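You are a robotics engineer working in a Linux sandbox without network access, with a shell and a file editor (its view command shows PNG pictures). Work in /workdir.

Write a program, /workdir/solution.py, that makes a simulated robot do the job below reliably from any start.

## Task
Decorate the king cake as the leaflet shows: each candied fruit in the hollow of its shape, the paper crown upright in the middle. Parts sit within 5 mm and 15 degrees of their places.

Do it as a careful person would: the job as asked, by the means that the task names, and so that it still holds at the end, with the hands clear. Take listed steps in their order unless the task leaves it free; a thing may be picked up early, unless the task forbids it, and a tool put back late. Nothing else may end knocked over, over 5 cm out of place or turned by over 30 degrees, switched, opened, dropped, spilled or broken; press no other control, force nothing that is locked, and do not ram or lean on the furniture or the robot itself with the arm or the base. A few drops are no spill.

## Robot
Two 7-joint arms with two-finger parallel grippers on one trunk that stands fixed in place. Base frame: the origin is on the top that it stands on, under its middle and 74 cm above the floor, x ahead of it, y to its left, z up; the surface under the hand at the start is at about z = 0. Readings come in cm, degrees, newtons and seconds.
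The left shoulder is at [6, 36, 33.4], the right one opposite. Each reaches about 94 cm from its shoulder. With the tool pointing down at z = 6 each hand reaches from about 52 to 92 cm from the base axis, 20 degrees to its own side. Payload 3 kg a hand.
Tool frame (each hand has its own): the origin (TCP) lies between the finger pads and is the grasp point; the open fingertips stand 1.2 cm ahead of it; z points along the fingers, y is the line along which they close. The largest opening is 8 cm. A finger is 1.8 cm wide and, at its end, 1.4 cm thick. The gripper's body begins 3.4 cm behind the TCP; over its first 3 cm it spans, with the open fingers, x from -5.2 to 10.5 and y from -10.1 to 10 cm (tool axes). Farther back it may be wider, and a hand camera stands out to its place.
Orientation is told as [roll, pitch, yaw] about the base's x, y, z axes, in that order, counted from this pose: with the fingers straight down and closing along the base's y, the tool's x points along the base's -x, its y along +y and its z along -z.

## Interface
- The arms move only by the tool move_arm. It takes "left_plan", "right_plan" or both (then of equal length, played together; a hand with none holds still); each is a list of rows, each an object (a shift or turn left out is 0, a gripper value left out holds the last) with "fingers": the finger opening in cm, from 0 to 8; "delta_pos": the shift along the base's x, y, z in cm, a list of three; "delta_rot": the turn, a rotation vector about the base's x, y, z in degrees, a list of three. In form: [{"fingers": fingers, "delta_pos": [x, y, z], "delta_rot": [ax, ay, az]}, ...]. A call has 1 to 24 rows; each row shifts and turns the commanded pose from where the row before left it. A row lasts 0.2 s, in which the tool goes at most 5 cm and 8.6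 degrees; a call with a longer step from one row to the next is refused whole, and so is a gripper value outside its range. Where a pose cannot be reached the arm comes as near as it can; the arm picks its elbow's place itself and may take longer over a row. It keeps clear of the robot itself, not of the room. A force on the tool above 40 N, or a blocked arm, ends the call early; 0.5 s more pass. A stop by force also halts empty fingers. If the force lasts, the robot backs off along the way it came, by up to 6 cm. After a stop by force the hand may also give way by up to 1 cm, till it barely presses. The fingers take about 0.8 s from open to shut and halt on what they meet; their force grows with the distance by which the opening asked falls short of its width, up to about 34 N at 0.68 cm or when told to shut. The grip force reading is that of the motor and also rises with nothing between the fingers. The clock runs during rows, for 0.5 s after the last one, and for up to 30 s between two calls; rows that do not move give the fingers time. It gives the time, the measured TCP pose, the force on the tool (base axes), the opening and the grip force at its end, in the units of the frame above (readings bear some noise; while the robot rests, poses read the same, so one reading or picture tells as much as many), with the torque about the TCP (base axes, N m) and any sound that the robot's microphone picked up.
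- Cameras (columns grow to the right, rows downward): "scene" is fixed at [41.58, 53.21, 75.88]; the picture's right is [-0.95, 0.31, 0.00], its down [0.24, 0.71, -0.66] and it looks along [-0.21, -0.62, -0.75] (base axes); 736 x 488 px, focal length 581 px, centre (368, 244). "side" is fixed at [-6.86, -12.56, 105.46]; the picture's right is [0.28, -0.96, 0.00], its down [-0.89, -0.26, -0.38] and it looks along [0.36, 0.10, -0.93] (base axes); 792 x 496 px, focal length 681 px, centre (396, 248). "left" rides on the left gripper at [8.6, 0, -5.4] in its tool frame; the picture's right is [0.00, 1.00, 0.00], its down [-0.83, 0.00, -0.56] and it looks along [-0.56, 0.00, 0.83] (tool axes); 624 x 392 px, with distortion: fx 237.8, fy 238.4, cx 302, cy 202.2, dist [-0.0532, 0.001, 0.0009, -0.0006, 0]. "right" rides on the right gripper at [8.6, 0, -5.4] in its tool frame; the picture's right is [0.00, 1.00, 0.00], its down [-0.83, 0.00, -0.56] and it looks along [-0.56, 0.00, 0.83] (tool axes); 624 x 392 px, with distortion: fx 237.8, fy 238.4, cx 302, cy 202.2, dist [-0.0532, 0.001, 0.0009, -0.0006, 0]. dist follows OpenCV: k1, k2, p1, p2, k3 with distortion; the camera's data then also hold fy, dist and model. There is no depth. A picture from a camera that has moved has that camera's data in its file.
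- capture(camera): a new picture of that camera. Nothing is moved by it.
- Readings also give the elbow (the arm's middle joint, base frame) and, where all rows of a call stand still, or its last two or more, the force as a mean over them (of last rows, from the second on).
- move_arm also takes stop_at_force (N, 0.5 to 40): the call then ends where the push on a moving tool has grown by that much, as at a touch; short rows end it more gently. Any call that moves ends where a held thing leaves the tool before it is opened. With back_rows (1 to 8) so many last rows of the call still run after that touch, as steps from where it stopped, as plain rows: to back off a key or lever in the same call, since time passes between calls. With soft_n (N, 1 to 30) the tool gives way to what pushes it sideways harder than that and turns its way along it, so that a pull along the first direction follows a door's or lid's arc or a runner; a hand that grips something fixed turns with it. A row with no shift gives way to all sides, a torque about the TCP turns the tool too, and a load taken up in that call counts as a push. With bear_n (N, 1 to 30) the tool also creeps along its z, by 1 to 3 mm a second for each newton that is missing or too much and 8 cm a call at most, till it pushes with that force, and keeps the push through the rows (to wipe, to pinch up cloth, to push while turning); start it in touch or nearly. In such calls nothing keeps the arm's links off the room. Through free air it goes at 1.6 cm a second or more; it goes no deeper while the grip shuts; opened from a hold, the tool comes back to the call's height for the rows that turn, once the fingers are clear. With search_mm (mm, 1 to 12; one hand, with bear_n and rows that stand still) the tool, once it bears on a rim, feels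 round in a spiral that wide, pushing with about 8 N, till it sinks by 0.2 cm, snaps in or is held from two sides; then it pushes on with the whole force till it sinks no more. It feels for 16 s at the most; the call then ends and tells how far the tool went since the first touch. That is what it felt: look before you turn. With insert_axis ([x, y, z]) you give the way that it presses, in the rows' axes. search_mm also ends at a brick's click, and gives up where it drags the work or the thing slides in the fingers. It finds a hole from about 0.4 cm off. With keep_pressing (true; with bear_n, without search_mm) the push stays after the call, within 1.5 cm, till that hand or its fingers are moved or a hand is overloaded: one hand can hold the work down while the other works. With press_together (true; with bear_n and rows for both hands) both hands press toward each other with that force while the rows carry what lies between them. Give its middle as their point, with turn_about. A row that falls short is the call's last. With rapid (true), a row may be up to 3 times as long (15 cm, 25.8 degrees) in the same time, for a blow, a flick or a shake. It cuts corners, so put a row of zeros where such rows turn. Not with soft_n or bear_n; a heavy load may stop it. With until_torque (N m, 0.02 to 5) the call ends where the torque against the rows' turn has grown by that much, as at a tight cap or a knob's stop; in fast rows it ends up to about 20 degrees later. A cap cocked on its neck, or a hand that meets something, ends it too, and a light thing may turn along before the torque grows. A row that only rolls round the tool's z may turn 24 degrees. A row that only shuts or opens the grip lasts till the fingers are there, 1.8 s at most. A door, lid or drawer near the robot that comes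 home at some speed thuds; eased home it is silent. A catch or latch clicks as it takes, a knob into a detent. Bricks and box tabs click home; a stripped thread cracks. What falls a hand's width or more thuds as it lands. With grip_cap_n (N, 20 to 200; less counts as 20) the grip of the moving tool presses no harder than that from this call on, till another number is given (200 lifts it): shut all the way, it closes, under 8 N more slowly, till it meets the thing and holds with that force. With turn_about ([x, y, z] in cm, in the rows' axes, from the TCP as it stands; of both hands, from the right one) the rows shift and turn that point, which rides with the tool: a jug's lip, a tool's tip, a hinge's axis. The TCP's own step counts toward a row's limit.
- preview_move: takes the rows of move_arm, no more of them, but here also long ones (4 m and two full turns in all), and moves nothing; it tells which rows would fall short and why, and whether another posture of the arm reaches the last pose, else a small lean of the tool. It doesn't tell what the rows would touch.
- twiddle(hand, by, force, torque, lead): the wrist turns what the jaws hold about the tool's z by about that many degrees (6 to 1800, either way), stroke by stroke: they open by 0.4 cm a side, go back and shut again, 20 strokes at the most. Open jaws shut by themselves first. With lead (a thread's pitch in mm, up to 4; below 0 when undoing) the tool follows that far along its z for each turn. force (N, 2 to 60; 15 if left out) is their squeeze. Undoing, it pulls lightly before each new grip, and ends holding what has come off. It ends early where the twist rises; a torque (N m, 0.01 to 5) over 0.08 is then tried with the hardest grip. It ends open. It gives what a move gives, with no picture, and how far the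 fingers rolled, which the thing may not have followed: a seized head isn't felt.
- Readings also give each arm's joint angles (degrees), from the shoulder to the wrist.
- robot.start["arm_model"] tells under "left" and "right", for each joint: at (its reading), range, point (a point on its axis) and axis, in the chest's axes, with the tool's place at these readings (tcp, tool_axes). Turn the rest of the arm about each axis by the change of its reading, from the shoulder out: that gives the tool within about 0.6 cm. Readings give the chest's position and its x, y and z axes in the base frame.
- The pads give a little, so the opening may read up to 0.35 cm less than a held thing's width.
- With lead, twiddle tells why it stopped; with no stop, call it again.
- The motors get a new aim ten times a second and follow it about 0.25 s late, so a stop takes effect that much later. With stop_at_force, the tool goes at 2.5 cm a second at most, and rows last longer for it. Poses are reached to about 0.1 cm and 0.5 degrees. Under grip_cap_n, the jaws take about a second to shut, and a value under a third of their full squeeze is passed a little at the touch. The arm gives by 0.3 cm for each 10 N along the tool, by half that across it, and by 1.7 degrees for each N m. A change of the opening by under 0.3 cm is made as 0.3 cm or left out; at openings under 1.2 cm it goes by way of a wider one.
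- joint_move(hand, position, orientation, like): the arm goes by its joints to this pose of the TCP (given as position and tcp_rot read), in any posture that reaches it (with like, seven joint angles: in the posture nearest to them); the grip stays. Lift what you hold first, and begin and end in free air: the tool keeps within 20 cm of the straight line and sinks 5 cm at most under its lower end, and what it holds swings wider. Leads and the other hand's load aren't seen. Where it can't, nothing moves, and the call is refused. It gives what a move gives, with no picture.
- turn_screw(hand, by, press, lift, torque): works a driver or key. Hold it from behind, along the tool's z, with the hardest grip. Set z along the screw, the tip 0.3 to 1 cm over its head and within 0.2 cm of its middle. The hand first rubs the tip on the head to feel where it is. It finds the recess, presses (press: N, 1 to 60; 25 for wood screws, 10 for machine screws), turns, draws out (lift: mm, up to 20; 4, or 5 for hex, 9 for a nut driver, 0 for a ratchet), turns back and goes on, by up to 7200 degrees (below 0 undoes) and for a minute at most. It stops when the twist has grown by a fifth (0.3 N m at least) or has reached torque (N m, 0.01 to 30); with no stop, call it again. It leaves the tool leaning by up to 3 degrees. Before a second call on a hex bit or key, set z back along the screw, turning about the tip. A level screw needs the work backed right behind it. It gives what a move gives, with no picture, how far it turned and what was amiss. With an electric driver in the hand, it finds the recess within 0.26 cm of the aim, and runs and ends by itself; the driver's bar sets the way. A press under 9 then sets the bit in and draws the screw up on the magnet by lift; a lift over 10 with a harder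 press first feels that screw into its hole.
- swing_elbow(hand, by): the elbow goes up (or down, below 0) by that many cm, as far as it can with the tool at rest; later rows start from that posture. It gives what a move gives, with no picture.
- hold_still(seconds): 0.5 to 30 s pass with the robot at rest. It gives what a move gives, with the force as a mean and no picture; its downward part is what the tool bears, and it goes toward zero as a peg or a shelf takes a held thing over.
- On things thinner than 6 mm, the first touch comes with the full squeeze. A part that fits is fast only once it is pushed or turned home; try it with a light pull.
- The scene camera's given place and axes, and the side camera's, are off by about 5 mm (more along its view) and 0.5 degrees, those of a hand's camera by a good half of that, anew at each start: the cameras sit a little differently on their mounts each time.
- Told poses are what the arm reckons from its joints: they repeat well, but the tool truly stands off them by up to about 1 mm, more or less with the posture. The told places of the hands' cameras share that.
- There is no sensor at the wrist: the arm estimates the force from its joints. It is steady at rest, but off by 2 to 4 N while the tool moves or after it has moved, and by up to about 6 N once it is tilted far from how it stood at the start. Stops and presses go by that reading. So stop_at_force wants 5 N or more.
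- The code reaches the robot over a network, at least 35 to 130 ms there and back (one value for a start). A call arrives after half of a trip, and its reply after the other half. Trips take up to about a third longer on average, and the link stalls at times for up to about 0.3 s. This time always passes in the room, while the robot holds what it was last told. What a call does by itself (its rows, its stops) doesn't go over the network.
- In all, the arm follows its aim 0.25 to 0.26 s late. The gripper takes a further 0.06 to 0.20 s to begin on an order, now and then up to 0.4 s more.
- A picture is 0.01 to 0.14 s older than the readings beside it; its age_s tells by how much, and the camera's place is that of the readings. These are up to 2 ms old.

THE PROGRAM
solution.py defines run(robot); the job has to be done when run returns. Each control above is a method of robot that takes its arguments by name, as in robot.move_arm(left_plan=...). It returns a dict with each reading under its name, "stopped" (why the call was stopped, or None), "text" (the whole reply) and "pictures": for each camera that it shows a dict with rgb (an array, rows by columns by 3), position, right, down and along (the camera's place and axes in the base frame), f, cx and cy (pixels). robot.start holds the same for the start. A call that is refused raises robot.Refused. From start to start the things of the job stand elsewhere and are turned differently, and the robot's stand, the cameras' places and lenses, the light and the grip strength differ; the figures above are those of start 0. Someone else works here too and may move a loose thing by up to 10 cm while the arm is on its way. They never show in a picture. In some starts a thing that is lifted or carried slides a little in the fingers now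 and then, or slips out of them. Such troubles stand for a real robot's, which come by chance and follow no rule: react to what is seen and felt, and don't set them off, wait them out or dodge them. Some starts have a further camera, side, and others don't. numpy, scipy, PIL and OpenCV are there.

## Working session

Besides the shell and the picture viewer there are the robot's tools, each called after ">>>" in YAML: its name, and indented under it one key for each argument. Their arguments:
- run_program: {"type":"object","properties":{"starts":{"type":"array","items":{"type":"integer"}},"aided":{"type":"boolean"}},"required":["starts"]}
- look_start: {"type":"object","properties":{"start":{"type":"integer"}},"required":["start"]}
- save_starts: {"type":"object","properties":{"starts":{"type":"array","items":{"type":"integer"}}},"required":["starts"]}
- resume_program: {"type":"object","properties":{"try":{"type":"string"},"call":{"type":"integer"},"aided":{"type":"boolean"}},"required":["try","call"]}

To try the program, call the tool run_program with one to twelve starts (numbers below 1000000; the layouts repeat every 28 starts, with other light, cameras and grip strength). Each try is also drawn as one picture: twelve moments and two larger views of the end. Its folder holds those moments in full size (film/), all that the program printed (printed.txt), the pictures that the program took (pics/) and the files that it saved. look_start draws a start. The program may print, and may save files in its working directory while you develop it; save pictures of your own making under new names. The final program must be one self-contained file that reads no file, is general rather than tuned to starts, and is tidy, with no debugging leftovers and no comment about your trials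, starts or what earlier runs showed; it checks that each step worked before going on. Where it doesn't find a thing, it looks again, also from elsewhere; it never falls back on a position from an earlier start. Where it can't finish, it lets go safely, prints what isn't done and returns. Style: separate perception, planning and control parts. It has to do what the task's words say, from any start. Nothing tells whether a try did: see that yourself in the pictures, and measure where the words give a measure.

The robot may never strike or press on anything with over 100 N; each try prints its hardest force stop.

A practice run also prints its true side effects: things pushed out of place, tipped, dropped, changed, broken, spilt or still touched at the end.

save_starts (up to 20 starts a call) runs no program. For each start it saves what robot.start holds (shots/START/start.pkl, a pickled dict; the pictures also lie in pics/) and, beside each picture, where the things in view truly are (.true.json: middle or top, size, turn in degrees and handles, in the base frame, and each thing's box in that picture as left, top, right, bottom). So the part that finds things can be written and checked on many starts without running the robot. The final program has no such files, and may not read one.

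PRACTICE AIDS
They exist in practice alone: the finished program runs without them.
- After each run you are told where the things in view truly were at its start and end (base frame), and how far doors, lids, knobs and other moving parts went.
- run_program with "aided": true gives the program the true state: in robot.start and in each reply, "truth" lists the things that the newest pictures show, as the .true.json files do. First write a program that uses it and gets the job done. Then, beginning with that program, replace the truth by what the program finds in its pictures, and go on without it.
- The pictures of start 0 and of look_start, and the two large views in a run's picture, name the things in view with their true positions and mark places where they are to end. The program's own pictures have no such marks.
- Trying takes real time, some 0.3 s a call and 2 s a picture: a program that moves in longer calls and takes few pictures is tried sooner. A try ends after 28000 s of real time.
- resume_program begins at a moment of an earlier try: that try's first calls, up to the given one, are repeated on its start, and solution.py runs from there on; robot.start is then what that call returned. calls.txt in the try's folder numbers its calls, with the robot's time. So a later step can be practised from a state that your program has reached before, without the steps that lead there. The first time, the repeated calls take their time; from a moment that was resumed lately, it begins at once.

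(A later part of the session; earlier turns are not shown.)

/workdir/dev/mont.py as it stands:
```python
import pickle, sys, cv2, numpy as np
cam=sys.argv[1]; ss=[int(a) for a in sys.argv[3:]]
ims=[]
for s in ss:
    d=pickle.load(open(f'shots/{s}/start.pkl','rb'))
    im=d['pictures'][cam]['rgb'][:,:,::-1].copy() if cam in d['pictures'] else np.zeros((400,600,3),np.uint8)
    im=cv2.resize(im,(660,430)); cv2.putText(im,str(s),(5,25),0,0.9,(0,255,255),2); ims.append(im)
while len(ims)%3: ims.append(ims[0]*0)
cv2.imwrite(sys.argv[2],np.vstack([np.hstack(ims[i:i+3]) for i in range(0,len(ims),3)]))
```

View /workdir/dev/m1.png

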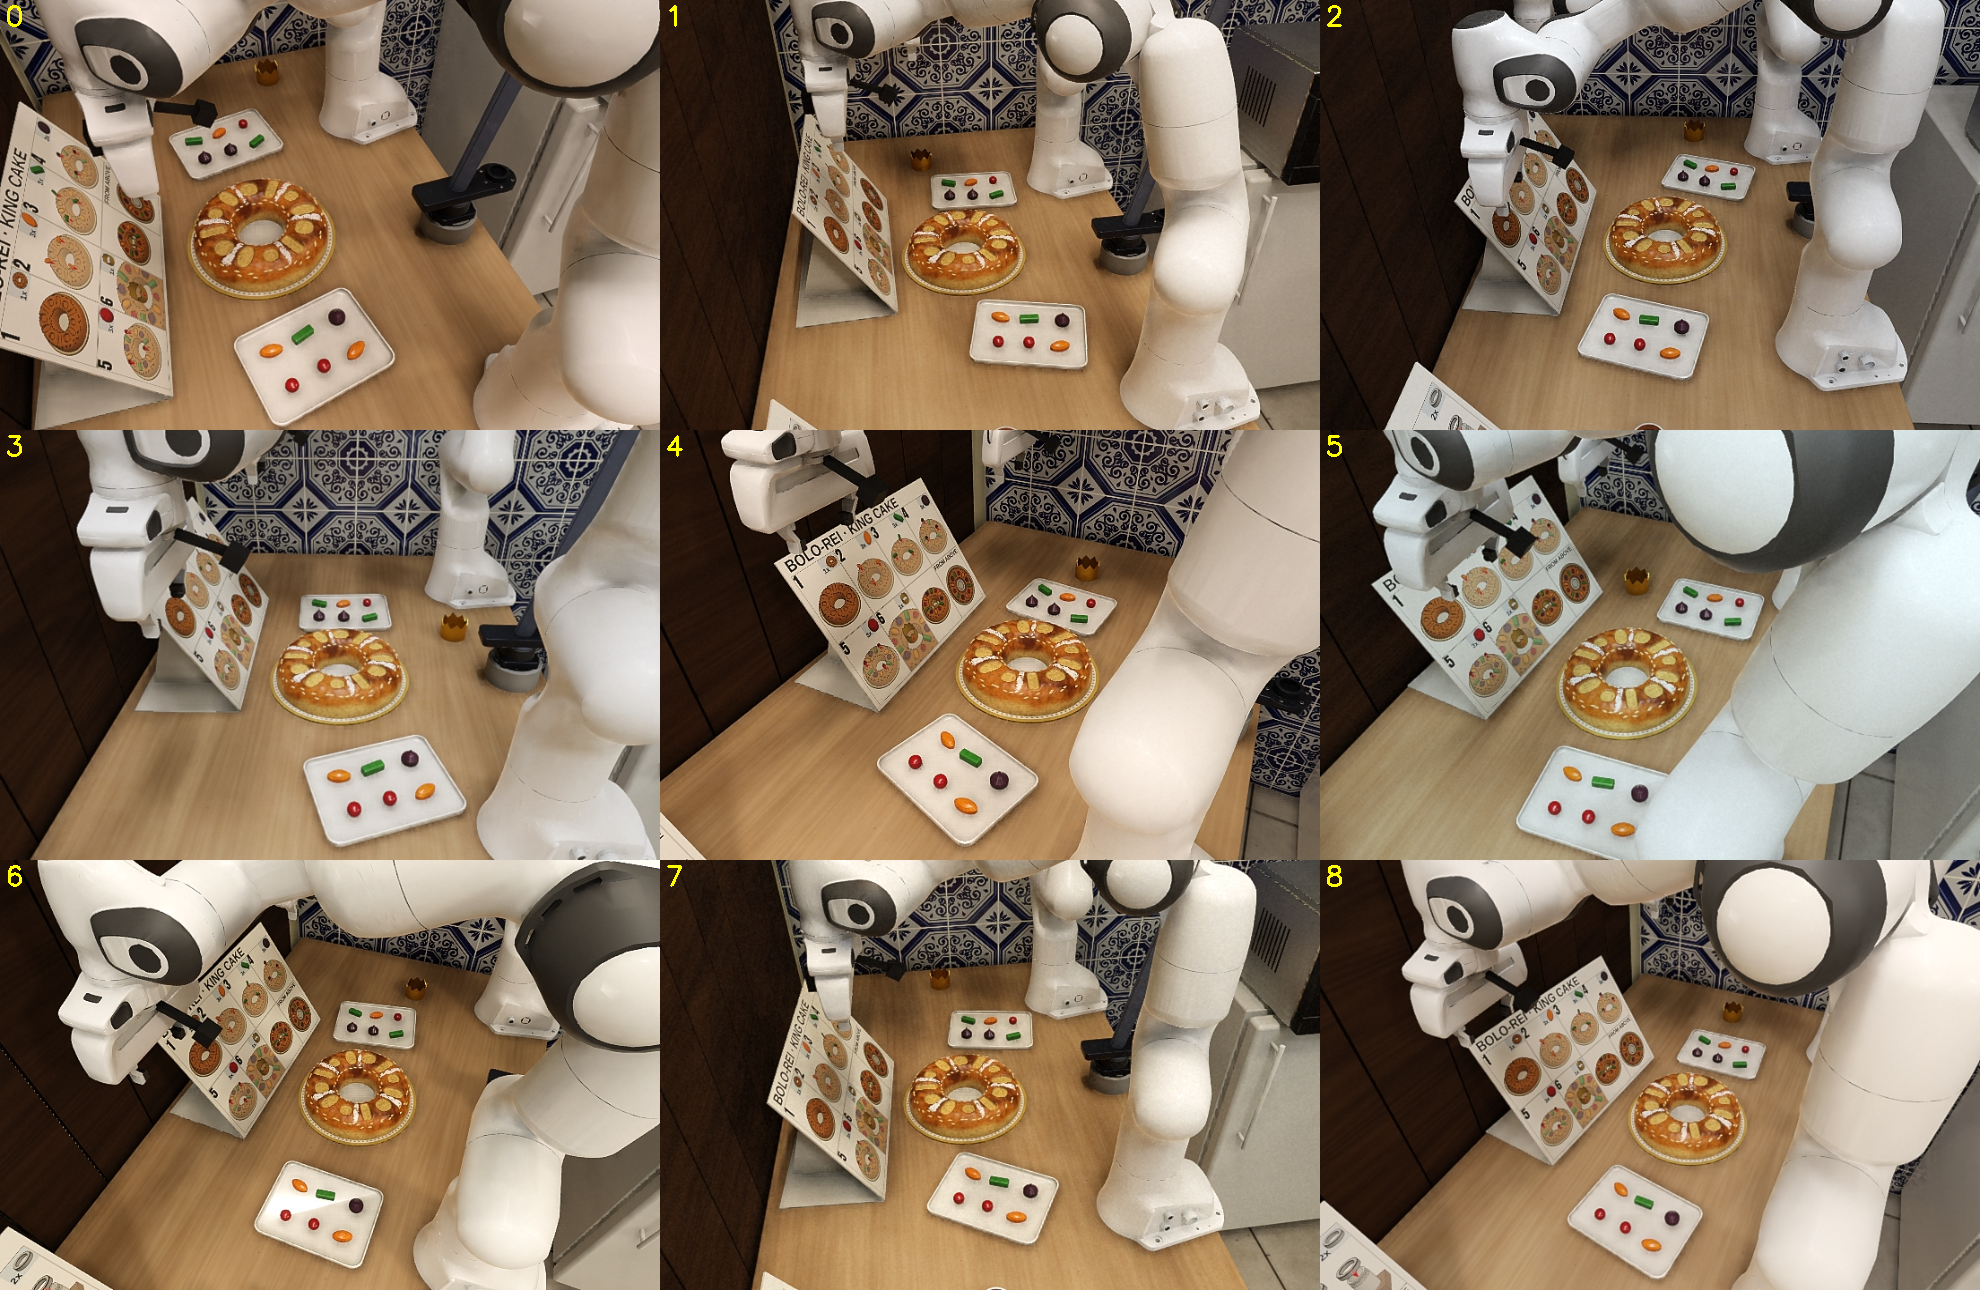

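View /workdir/dev/m2.png

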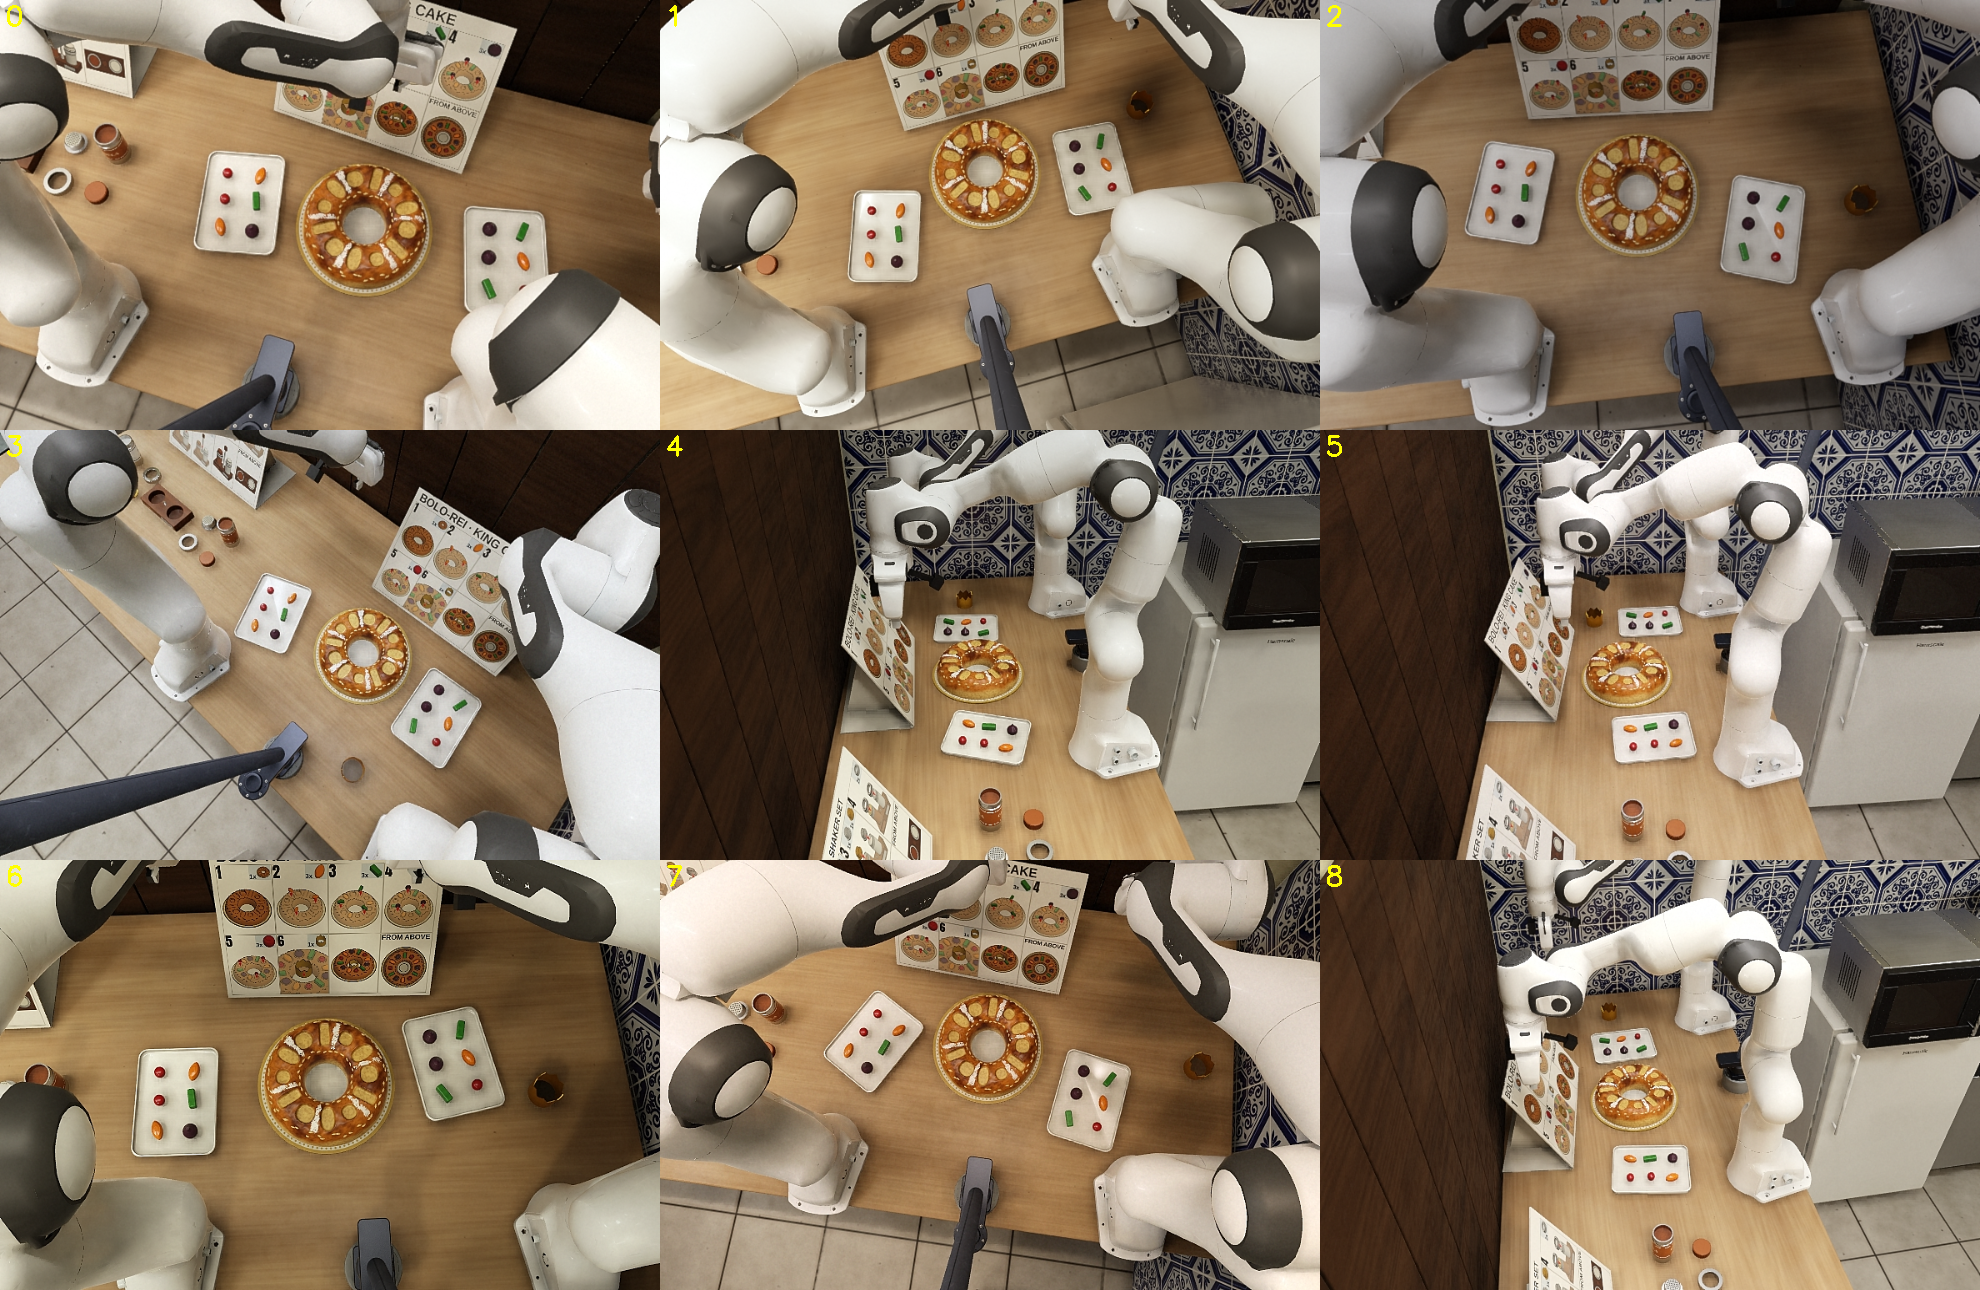

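```bash
cd /workdir; python3 dev/mont.py scene dev/m1.png 9 11 13 18 19 20 21 23 24; python3 dev/mont.py side dev/m2.png 9 11 13 18 19 20 21 23 24; python3 - <<'E'
import pickle,cv2
d=pickle.load(open('shots/6/start.pkl','rb'))
im=d['pictures']['side']['rgb'][:,:,::-1]
cv2.imwrite('dev/z.png',cv2.resize(im[0:350,240:560],None,fx=4,fy=4,interpolation=cv2.INTER_CUBIC))
E
```

```text
(no output)
```

View /workdir/dev/m1.png

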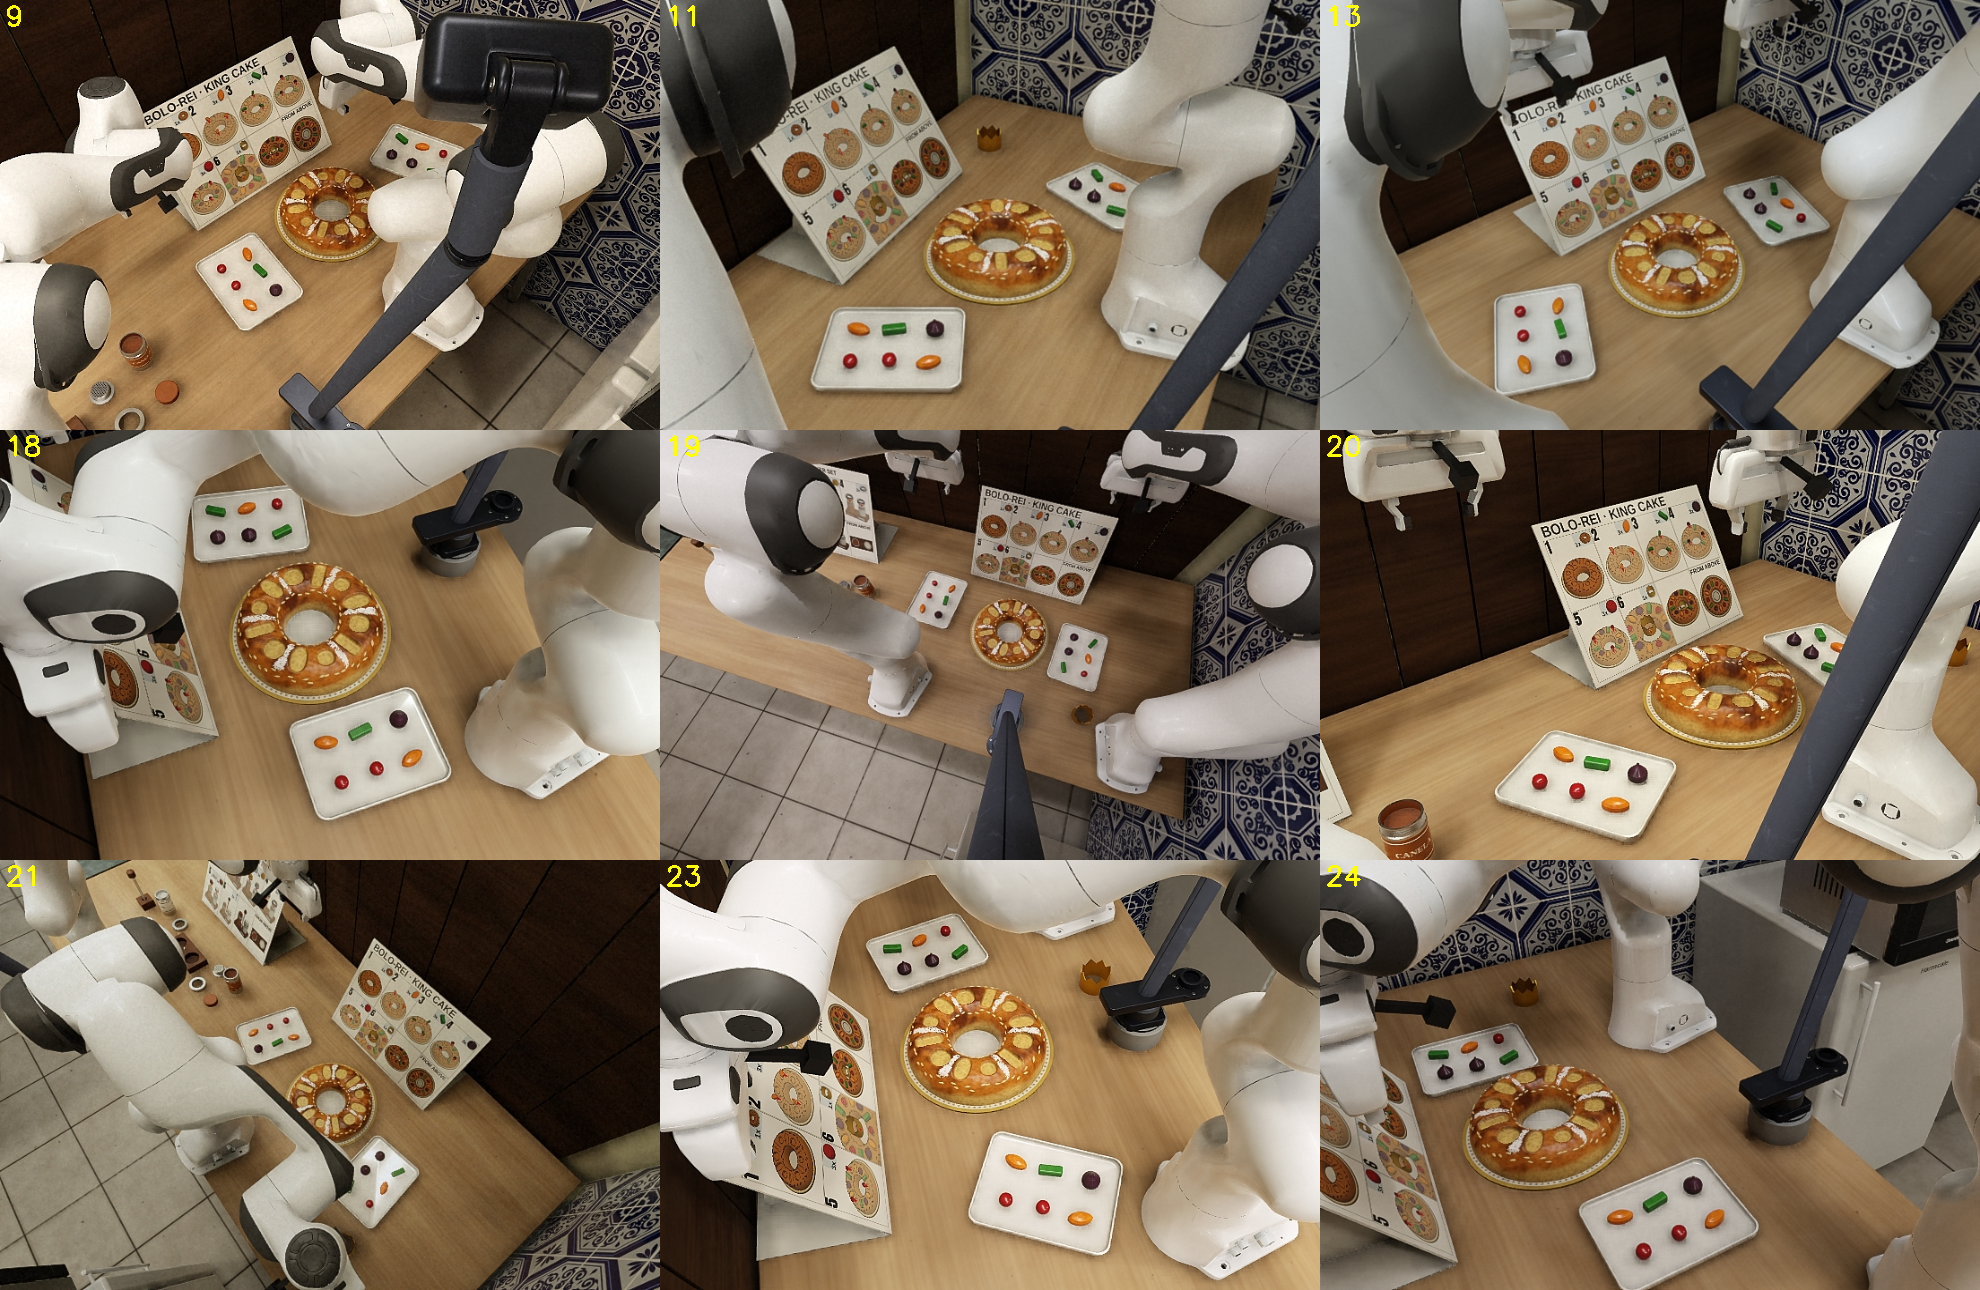

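View /workdir/dev/m2.png

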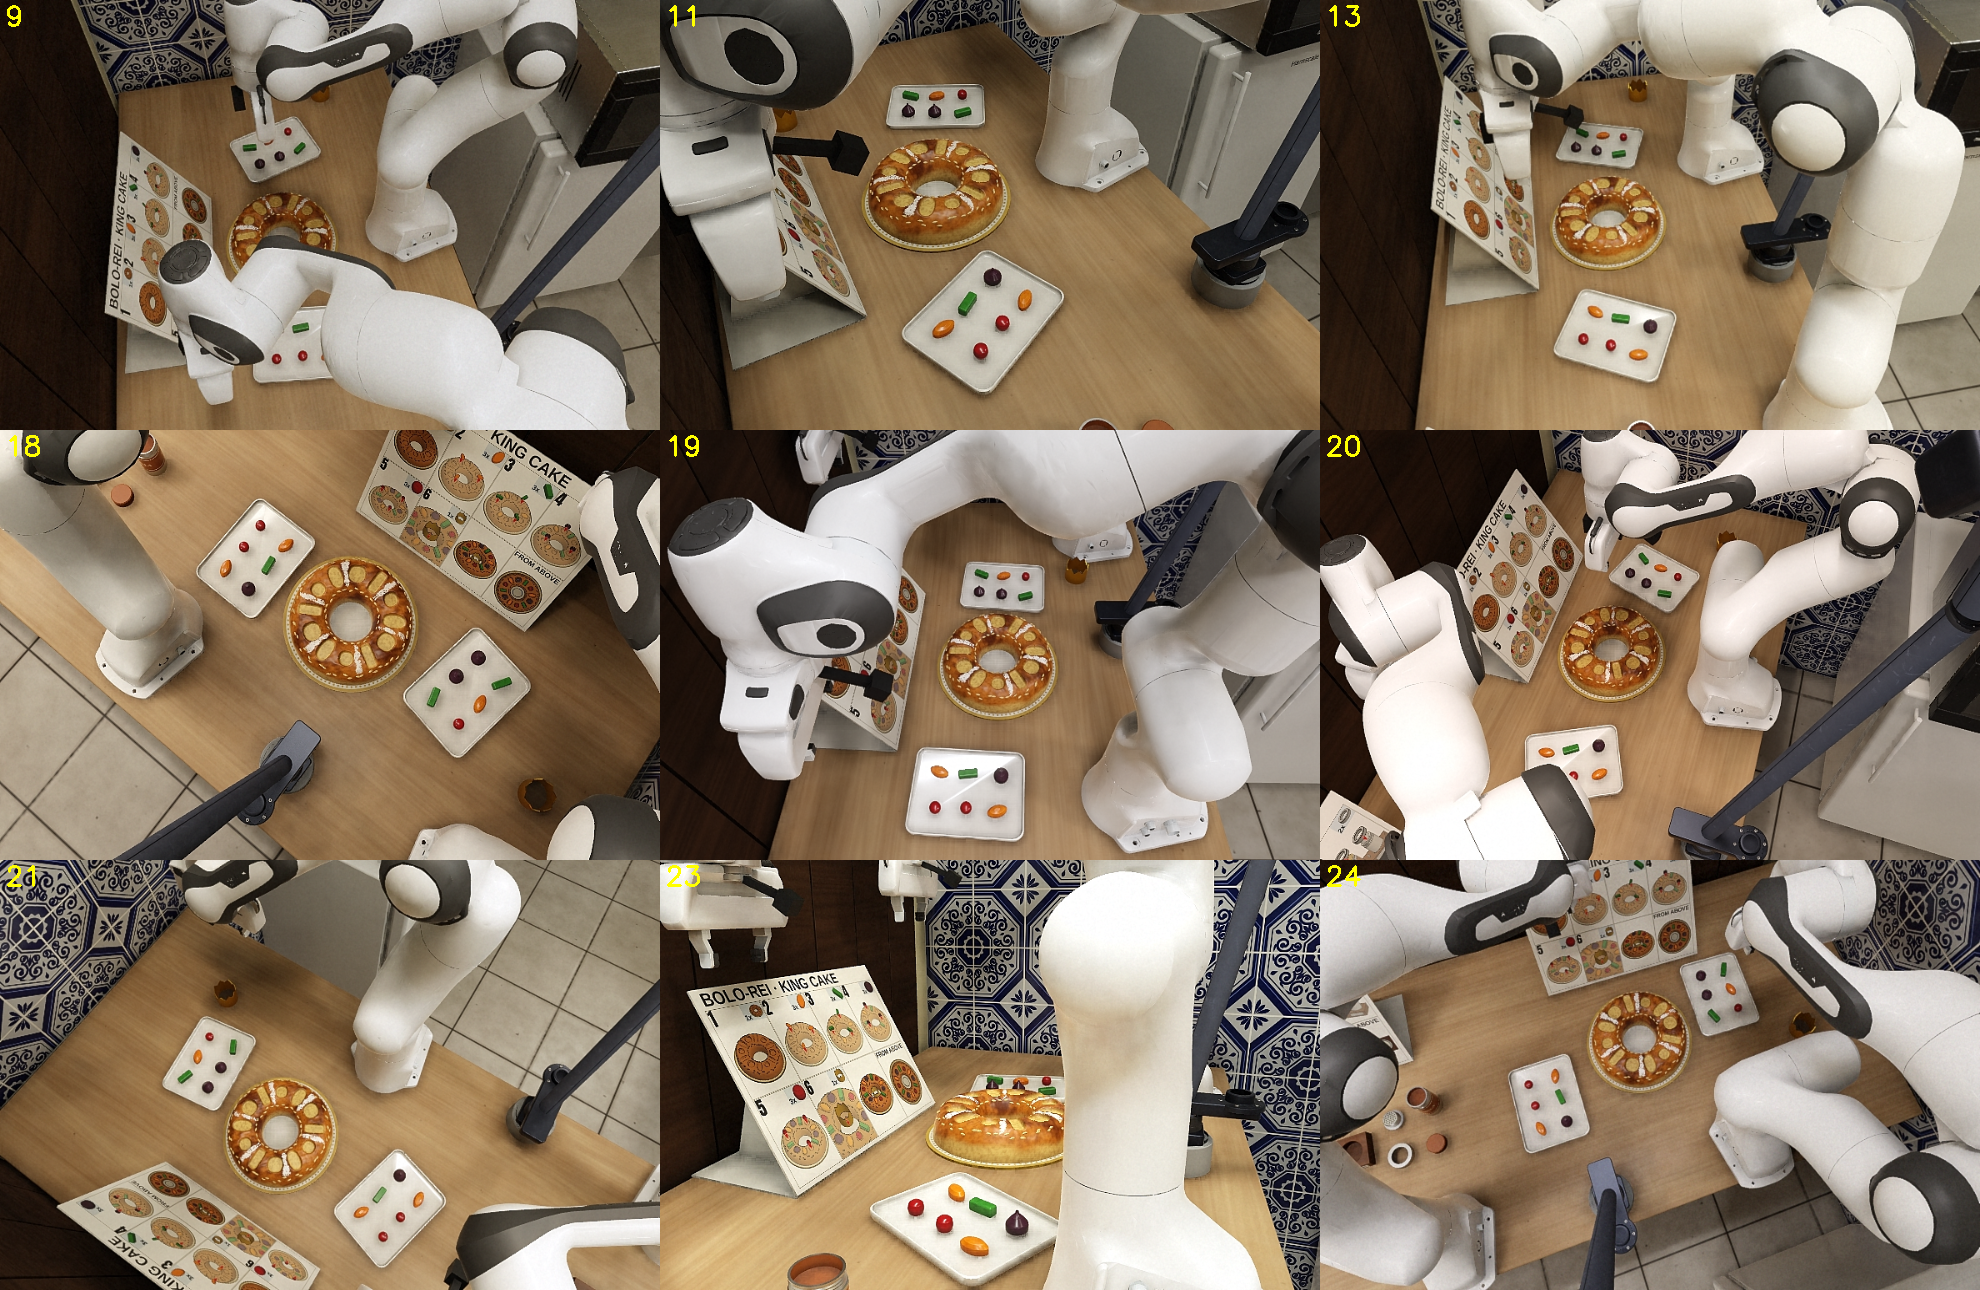

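View /workdir/dev/z.png

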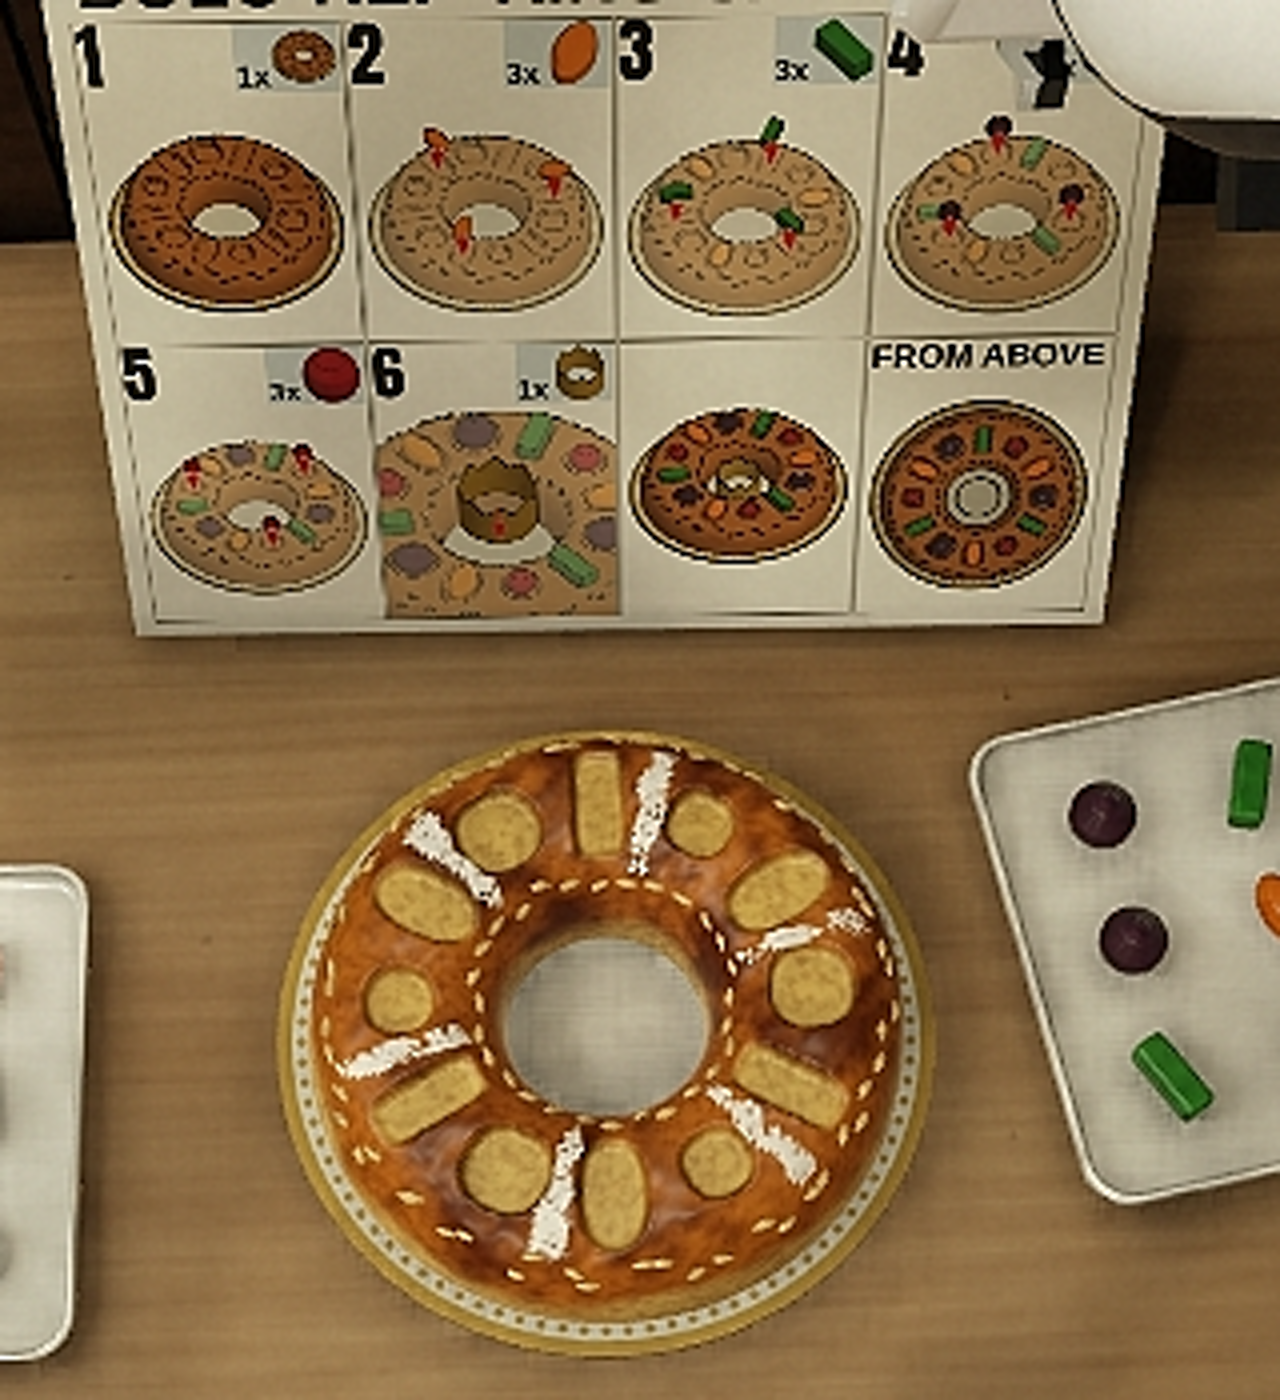

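```bash
cd /workdir; cat > dev/xp.py <<'E'
import numpy as np, pickle, time
from scipy.spatial.transform import Rotation as Rot
R0=np.array([[-1,0,0],[0,1,0],[0,0,-1.]])
def rpy2R(rpy): return Rot.from_euler('xyz',rpy,degrees=True).as_matrix()@R0
def ori(yaw,tilt=0):
    return Rot.from_euler('z',yaw,degrees=True).as_matrix()@Rot.from_euler('y',tilt,degrees=True).as_matrix()@R0
class X:
    def __init__(s,robot):
        s.r=robot; s.last=robot.start; s.log=[]
    def pose(s,h): return np.array(s.last[h+'_position'],float), rpy2R(s.last[h+'_tcp_rot'])
    def rows(s,h,p,R=None,step=4.5,fingers=None,rstep=8):
        p0,Ra=s.pose(h); R=Ra if R is None else R
        d=np.array(p,float)-p0; rv=Rot.from_matrix(R@Ra.T).as_rotvec(degrees=True)
        n=int(max(1,np.ceil(np.linalg.norm(d)/step),np.ceil(np.linalg.norm(rv)/rstep)))
        row={'delta_pos':list(d/n),'delta_rot':list(rv/n)}
        if fingers is not None: row['fingers']=fingers
        return [dict(row) for _ in range(n)]
    def go(s,h,p,R=None,step=4.5,fingers=None,**kw):
        rows=s.rows(h,p,R,step,fingers)
        while rows:
            s.last=s.r.move_arm(**{h+'_plan':rows[:24]},**kw); rows=rows[24:]
            if s.last['stopped']: print('STOP',s.last['stopped']); break
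        s.show(h); return s.last
    def grip(s,h,w,n=1,**kw):
        s.last=s.r.move_arm(**{h+'_plan':[{'fingers':w}]*n},**kw); s.show(h); return s.last
    def show(s,h):
        l=s.last; print(h,l['time_s'],l[h+'_position'],l[h+'_tcp_rot'],'F',l[h+'_ft_force'],'open',l[h+'_opening'],l[h+'_grip_force'],'q',l[h+'_joint angles'],l['stopped'], list(l.get('pictures',{})))
    def cap(s,c,tag=''):
        r=s.r.capture(camera=c); s.log.append((tag,c,r,dict((k,v) for k,v in s.last.items() if k!='pictures'))); return r
    def save(s,name='log.pkl'): pickle.dump(s.log,open(name,'wb'))
E
cat > solution.py <<'E'
import sys; sys.path.insert(0,'/workdir/dev')
from xp import *
def run(robot):
    x=X(robot)
    print([m for m in dir(robot) if not m.startswith('_')])
    r=x.go('left',[40,-8,27]); print(r['text']); print(r.keys())
    r=x.cap('left','a'); print(r['text']); print(r.keys())
    x.go('left',[33.7,-8,20]); x.cap('left','b')
    x.go('left',[33.7,-8,14]); x.cap('left','c')
    x.go('left',[33.7,-8,14],ori(0,20)); x.cap('left','d')
    x.go('left',[33.7,-8,14],ori(-60,0)); x.cap('left','e')
    x.go('left',[33.7,-8,20],ori(0,0),fingers=0); x.cap('left','f'); x.cap('scene','f'); x.cap('side','f')
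    p=robot.preview_move(left_plan=[{'delta_pos':[0,-50,0]},{'delta_pos':[-20,90,-10]}]); print(p)
    x.go('right',[19.9,-57.4,14]); x.cap('right','g')
    p=robot.preview_move(right_plan=[{'delta_pos':[0,5,0]}]*6); print(p)
    x.save()
E
```

```text
(no output)
```

>>> run_program:
  starts: [0]
  aided: true

```text
start 0: the program ran to its end; ended at 13 s after 18 calls; force stops 0; side effects: none; picture: runs/003_start0/film.png
truly, at the start (base frame, cm): candied orange middle [25.5, 19.3, 1.2], turned 29.0 degrees; candied cherry middle [29.9, -40.5, 1.4], turned -3.0 degrees; candied pumpkin strip middle [32.5, 14.2, 1.1], turned 21.0 degrees; candied fig middle [40.0, -31.9, 1.8], turned -13.0 degrees; candied orange middle [35.6, -39.4, 1.2], turned 33.0 degrees; candied cherry middle [36.5, 21.8, 1.4], turned 31.0 degrees; candied pumpkin strip middle [28.4, -33.9, 1.1], turned 35.0 degrees; candied fig middle [26.4, 13.0, 1.8], turned -3.0 degrees; candied orange middle [37.9, 15.2, 1.2], turned -4.0 degrees; candied cherry middle [31.1, 20.4, 1.4], turned 11.0 degrees; candied pumpkin strip middle [41.3, -38.3, 1.1], turned -11.0 degrees; candied fig middle [34.3, -32.8, 1.8], turned 28.0 degrees; paper crown middle [19.9, -57.4, 2.0], turned 5.0 degrees; leaflet middle [61.4, -4.1, 13.3], turned -94.0 degrees; king cake middle [33.7, -8.0, 2.8], turned -90.0 degrees; fruit dish middle [34.7, -36.1, 0.6], turned -78.0 degrees
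truly, at the end (base frame, cm): candied orange middle [25.5, 19.3, 1.2], turned 29.0 degrees; candied cherry middle [29.9, -40.5, 1.4], turned -3.0 degrees; candied pumpkin strip middle [32.5, 14.2, 1.1], turned 21.0 degrees; candied fig middle [40.0, -31.9, 1.8], turned -13.0 degrees; candied orange middle [35.6, -39.4, 1.2], turned 33.0 degrees; candied cherry middle [36.5, 21.8, 1.4], turned 31.0 degrees; candied pumpkin strip middle [28.4, -33.9, 1.1], turned 35.0 degrees; candied fig middle [26.4, 13.0, 1.8], turned -3.0 degrees; candied orange middle [37.9, 15.2, 1.2], turned -4.0 degrees; candied cherry middle [31.1, 20.4, 1.4], turned 11.0 degrees; candied pumpkin strip middle [41.3, -38.3, 1.1], turned -11.0 degrees; candied fig middle [34.3, -32.8, 1.8], turned 28.0 degrees; paper crown middle [19.9, -57.4, 2.0], turned 5.0 degrees; king cake middle [33.7, -8.0, 2.8], turned -90.0 degrees; fruit dish middle [34.7, -36.1, 0.6], turned -78.0 degrees; leaflet middle [61.4, -4.1, 13.3], turned -94.0 degrees
 fall short: row 1, 2, 3, 4, 5, 6 (row 1: the arm would meet the robot's body; short by 5.0 cm and 0.0 degrees; another posture of the arm reaches the last pose)", 'right hand would fall short': "row 1, 2, 3, 4, 5, 6 (row 1: the arm would meet the robot's body; short by 5.0 cm and 0.0 degrees; another posture of the arm reaches the last pose)", 'truth': [{'name': 'candied orange', 'centre': [25.5, 19.3, 1.2], 'size': [3.7, 2.0, 1.5], 'yaw': 29.0, 'tilt': 0, 'foot_top_z': [0.4, 1.9]}, {'name': 'candied cherry', 'centre': [29.9, -40.5, 1.4], 'size': [2.2, 2.2, 1.9], 'yaw': -3.0, 'tilt': 0, 'foot_top_z': [0.4, 2.3]}, {'name': 'candied pumpkin strip', 'centre': [32.5, 14.2, 1.1], 'size': [3.7, 1.4, 1.4], 'yaw': 21.0, 'tilt': 0, 'foot_top_z': [0.4, 1.9]}, {'name':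 'candied fig', 'centre': [40.0, -31.9, 1.8], 'size': [2.8, 2.8, 2.8], 'yaw': -13.0, 'tilt': 0, 'foot_top_z': [0.4, 3.2]}, {'name': 'candied orange', 'centre': [35.6, -39.4, 1.2], 'size': [3.7, 2.0, 1.5], 'yaw': 33.0, 'tilt': 0, 'foot_top_z': [0.4, 1.9]}, {'name': 'candied cherry', 'centre': [36.5, 21.8, 1.4], 'size': [2.2, 2.2, 1.9], 'yaw': 31.0, 'tilt': 0, 'foot_top_z': [0.4, 2.3]}, {'name': 'candied pumpkin strip', 'centre': [28.4, -33.9, 1.1], 'size': [3.7, 1.4, 1.4], 'yaw': 35.0, 'tilt': 0, 'foot_top_z': [0.4, 1.9]}, {'name': 'candied fig', 'centre': [26.4, 13.0, 1.8], 'size': [2.8, 2.8, 2.8], 'yaw': -3.0, 'tilt': 0, 'foot_top_z': [0.4, 3.2]}, {'name': 'candied orange', 'centre': [37.9, 15.2, 1.2], 'size': [3.7, 2.0, 1.5], 'yaw': -4.0, 'tilt': 0, 'foot_top_z': [0.4, 1.9]}, {'name': 'candied cherry', 'centre': [31.1, 20.4, 1.4], 'size': [2.2, 2.2, 1.9], 'yaw': 11.0, 'tilt': 0, 'foot_top_z': [0.4, 2.3]}, {'name': 'candied pumpkin strip', 'centre': [41.3, -38.3, 1.1], 'size': [3.7, 1.4, 1.4], 'yaw': -11.0, 'tilt': 0, 'foot_top_z': [0.4, 1.9]}, {'name': 'candied fig', 'centre': [34.3, -32.8, 1.8], 'size': [2.8, 2.8, 2.8], 'yaw': 28.0, 'tilt': 0, 'foot_top_z': [0.4, 3.2]}, {'name': 'paper crown', 'centre': [19.9, -57.4, 2.0], 'size': [5.6, 5.6, 4.0], 'yaw': 5.0, 'tilt': 0, 'foot_top_z': [0.0, 4.0]}, {'name': 'king cake', 'centre': [33.7, -8.0, 2.8], 'size': [27.2, 27.2, 5.6], 'yaw': -90.0, 'tilt': 0, 'foot_top_z': [0.0, 5.6]}, {'name': 'fruit dish', 'centre': [34.7, -36.1, 0.6], 'size': [16.0, 21.0, 1.2], 'yaw': -78.0, 'tilt': 0, 'foot_top_z': [0.0, 1.2]}, {'name': 'leaflet', 'centre': [61.4, -4.1, 13.3], 'size': [42.0, 19.3, 26.5], 'yaw': -94.0, 'tilt': 0, 'foot_top_z': [0.0, 26.5]}], 'pictures': {}}
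```

```bash
cd /workdir; ls runs/003_start0 runs/003_start0/pics; cut -c1-420 runs/003_start0/printed.txt; cat runs/003_start0/calls.txt | cut -c1-200
```

```text
runs/003_start0:
calls.txt
film
film.png
log.pkl
pics
printed.txt
solution.py

runs/003_start0/pics:
000_left.json
000_left.png
000_right.json
000_right.png
000_scene.json
000_scene.png
000_side.json
000_side.png
002_left.json
002_left.png
004_left.json
004_left.png
006_left.json
006_left.png
009_left.json
009_left.png
011_left.json
011_left.png
013_left.json
013_left.png
014_scene.json
014_scene.png
015_side.json
015_side.png
018_right.json
018_right.png
['Refused', 'start']
left 1.2 [40.02, -7.98, 27.05] [0.0, -0.1, 0.1] F [0.7, 2.5, -2.2] open 8.02 0.0 q [42.9, 5.3, 9.6, 121.6, -1.3, 53.2, 53.3] None []
time_s: 1.2
left_position: [40.02, -7.98, 27.05]
left_tcp_rot: [0.0, -0.1, 0.1]
left_ft_force: [0.7, 2.5, -2.2]
left_moment: [-0.3, 0.17, -0.12]
left_opening: 8.02
left_grip_force: 0.0
left_joint angles: [42.9, 5.3, 9.6, 121.6, -1.3, 53.2, 53.3]
left_elbow: [13.09, 27.5, 64.1]
right_position: [38.45, -56.06, 28.59]
right_tcp_rot: [0.0, 0.0, 0.1]
right_ft_force: [0.0, 0.1, 0.2]
right_moment: [0.04, -0.04, -0.02]
right_opening: 8.02
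right_grip_force: 0.1
right_joint angles: [-33.1, -26.1, 1.3, 152.4, 0.7, 53.6, -32.3]
right_elbow: [0.71, -32.3, 65.4]
left joints allow a turn about the tool's z of: [260.0, -60.0]
chest position: [0.01, -0.0, 33.4]
chest axes: [[1.0, 0.0, 0.0], [0.0, 1.0, 0.0], [0.0, 0.0, 1.0]]
dict_keys(['stopped', 'text', 'time_s', 'left_position', 'left_tcp_rot', 'left_ft_force', 'left_moment', 'left_opening', 'left_grip_force', 'left_joint angles', 'left_elbow', 'right_position', 'right_tcp_rot', 'right_ft_force', 'right_moment', 'right_opening', 'right_grip_force', 'right_joint angles', 'right_elbow', "left joints allow a turn about the tool's z of", 'chest position', 'chest axes', 'truth', 'pictures']
taken
dict_keys(['stopped', 'text', 'taken', 'truth', 'pictures'])
left 2.5 [33.69, -8.06, 19.96] [0.0, -0.1, 0.1] F [0.9, 3.0, -0.4] open 8.02 0.0 q [45.6, 6.3, 12.2, 132.4, -2.1, 41.4, 59.4] None []
left 3.7 [33.73, -7.99, 14.0] [0.0, 0.0, 0.1] F [0.1, 0.6, 0.2] open 8.02 0.1 q [45.9, 13.5, 11.6, 133.5, -4.9, 33.4, 61.3] None []
left 5.0 [33.68, -7.98, 14.02] [-0.2, 19.9, -0.2] F [1.4, 0.2, -1.5] open 8.02 0.1 q [37.3, 18.5, 16.6, 124.5, 14.0, 50.5, 43.3] None []
left 7.4 [33.68, -8.02, 14.03] [0.2, 0.2, -60.0] F [1.0, 0.9, -1.9] open 8.02 0.0 q [37.4, 14.1, 19.9, 133.3, -8.8, 34.0, 4.1] None []
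left 9.7 [33.63, -7.98, 19.98] [-0.1, -0.2, 0.3] F [2.1, 1.2, -1.9] open 0.0 26.7 q [42.2, 6.2, 15.6, 132.6, -2.7, 41.3, 60.1] None []
{'stopped': None, 'text': 'left hand would fall short: row 1, 2 (row 1: the arm would meet the other arm; short by 22.0 cm and 0.0 degrees; no clear posture reaches the last pose from here)', 'left hand would fall short': 'row 1, 2 (row 1: the arm would meet the other arm; short by 22.0 cm and 0.0 degrees; no clear posture reaches the last pose from here)', 'truth': [{'name': 'candied orange', 'centre': [25.5, 19.3, 
right 13.0 [23.07, -57.16, 16.44] [0.0, 0.0, 0.0] F [-0.4, -1.7, 0.8] open 8.02 0.0 q [-5.4, -51.6, -63.2, 173.8, -59.1, 54.6, -12.2] None []
{'stopped': None, 'text': "right hand would fall short: row 1, 2, 3, 4, 5, 6 (row 1: the arm would meet the robot's body; short by 5.0 cm and 0.0 degrees; another posture of the arm reaches the last pose)", 'right hand would fall short': "row 1, 2, 3, 4, 5, 6 (row 1: the arm would meet the robot's body; short by 5.0 cm and 0.0 degrees; another posture of the arm reaches the last pose)", 'truth': [{'name': 'candied or
1 1.2 s move_arm
2 1.3 s capture
3 2.5 s move_arm
4 2.7 s capture
5 3.7 s move_arm
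6 3.8 s capture
7 5.0 s move_arm
8 5.1 s capture
9 7.4 s move_arm
10 7.5 s capture
11 9.7 s move_arm
12 9.8 s capture
13 9.9 s capture
14 10.0 s capture
15 10.2 s preview_move
16 13.0 s move_arm
17 13.1 s capture
18 13.2 s preview_move
```

```bash
cd /workdir; cat > dev/tile.py <<'E'
import sys,cv2,numpy as np
out=sys.argv[1]; cols=int(sys.argv[2]); sc=float(sys.argv[3])
ims=[cv2.imread(f) for f in sys.argv[4:]]
h,w=ims[0].shape[:2]; w=int(w*sc); h=int(h*sc)
r=[]
for f,i in zip(sys.argv[4:],ims):
    i=cv2.resize(i,(w,h),interpolation=cv2.INTER_CUBIC if sc>1 else cv2.INTER_AREA); cv2.putText(i,f.split('/')[-1][:-4],(5,18),0,0.55,(0,255,255),2); r.append(i)
while len(r)%cols: r.append(r[0]*0)
cv2.imwrite(out,np.vstack([np.hstack(r[i:i+cols]) for i in range(0,len(r),cols)]))
E
P=runs/003_start0/pics; python3 dev/tile.py dev/t.png 2 1.4 $P/002_left.png $P/004_left.png $P/006_left.png $P/009_left.png $P/013_left.png $P/018_right.png
```

```text
(no output)
```

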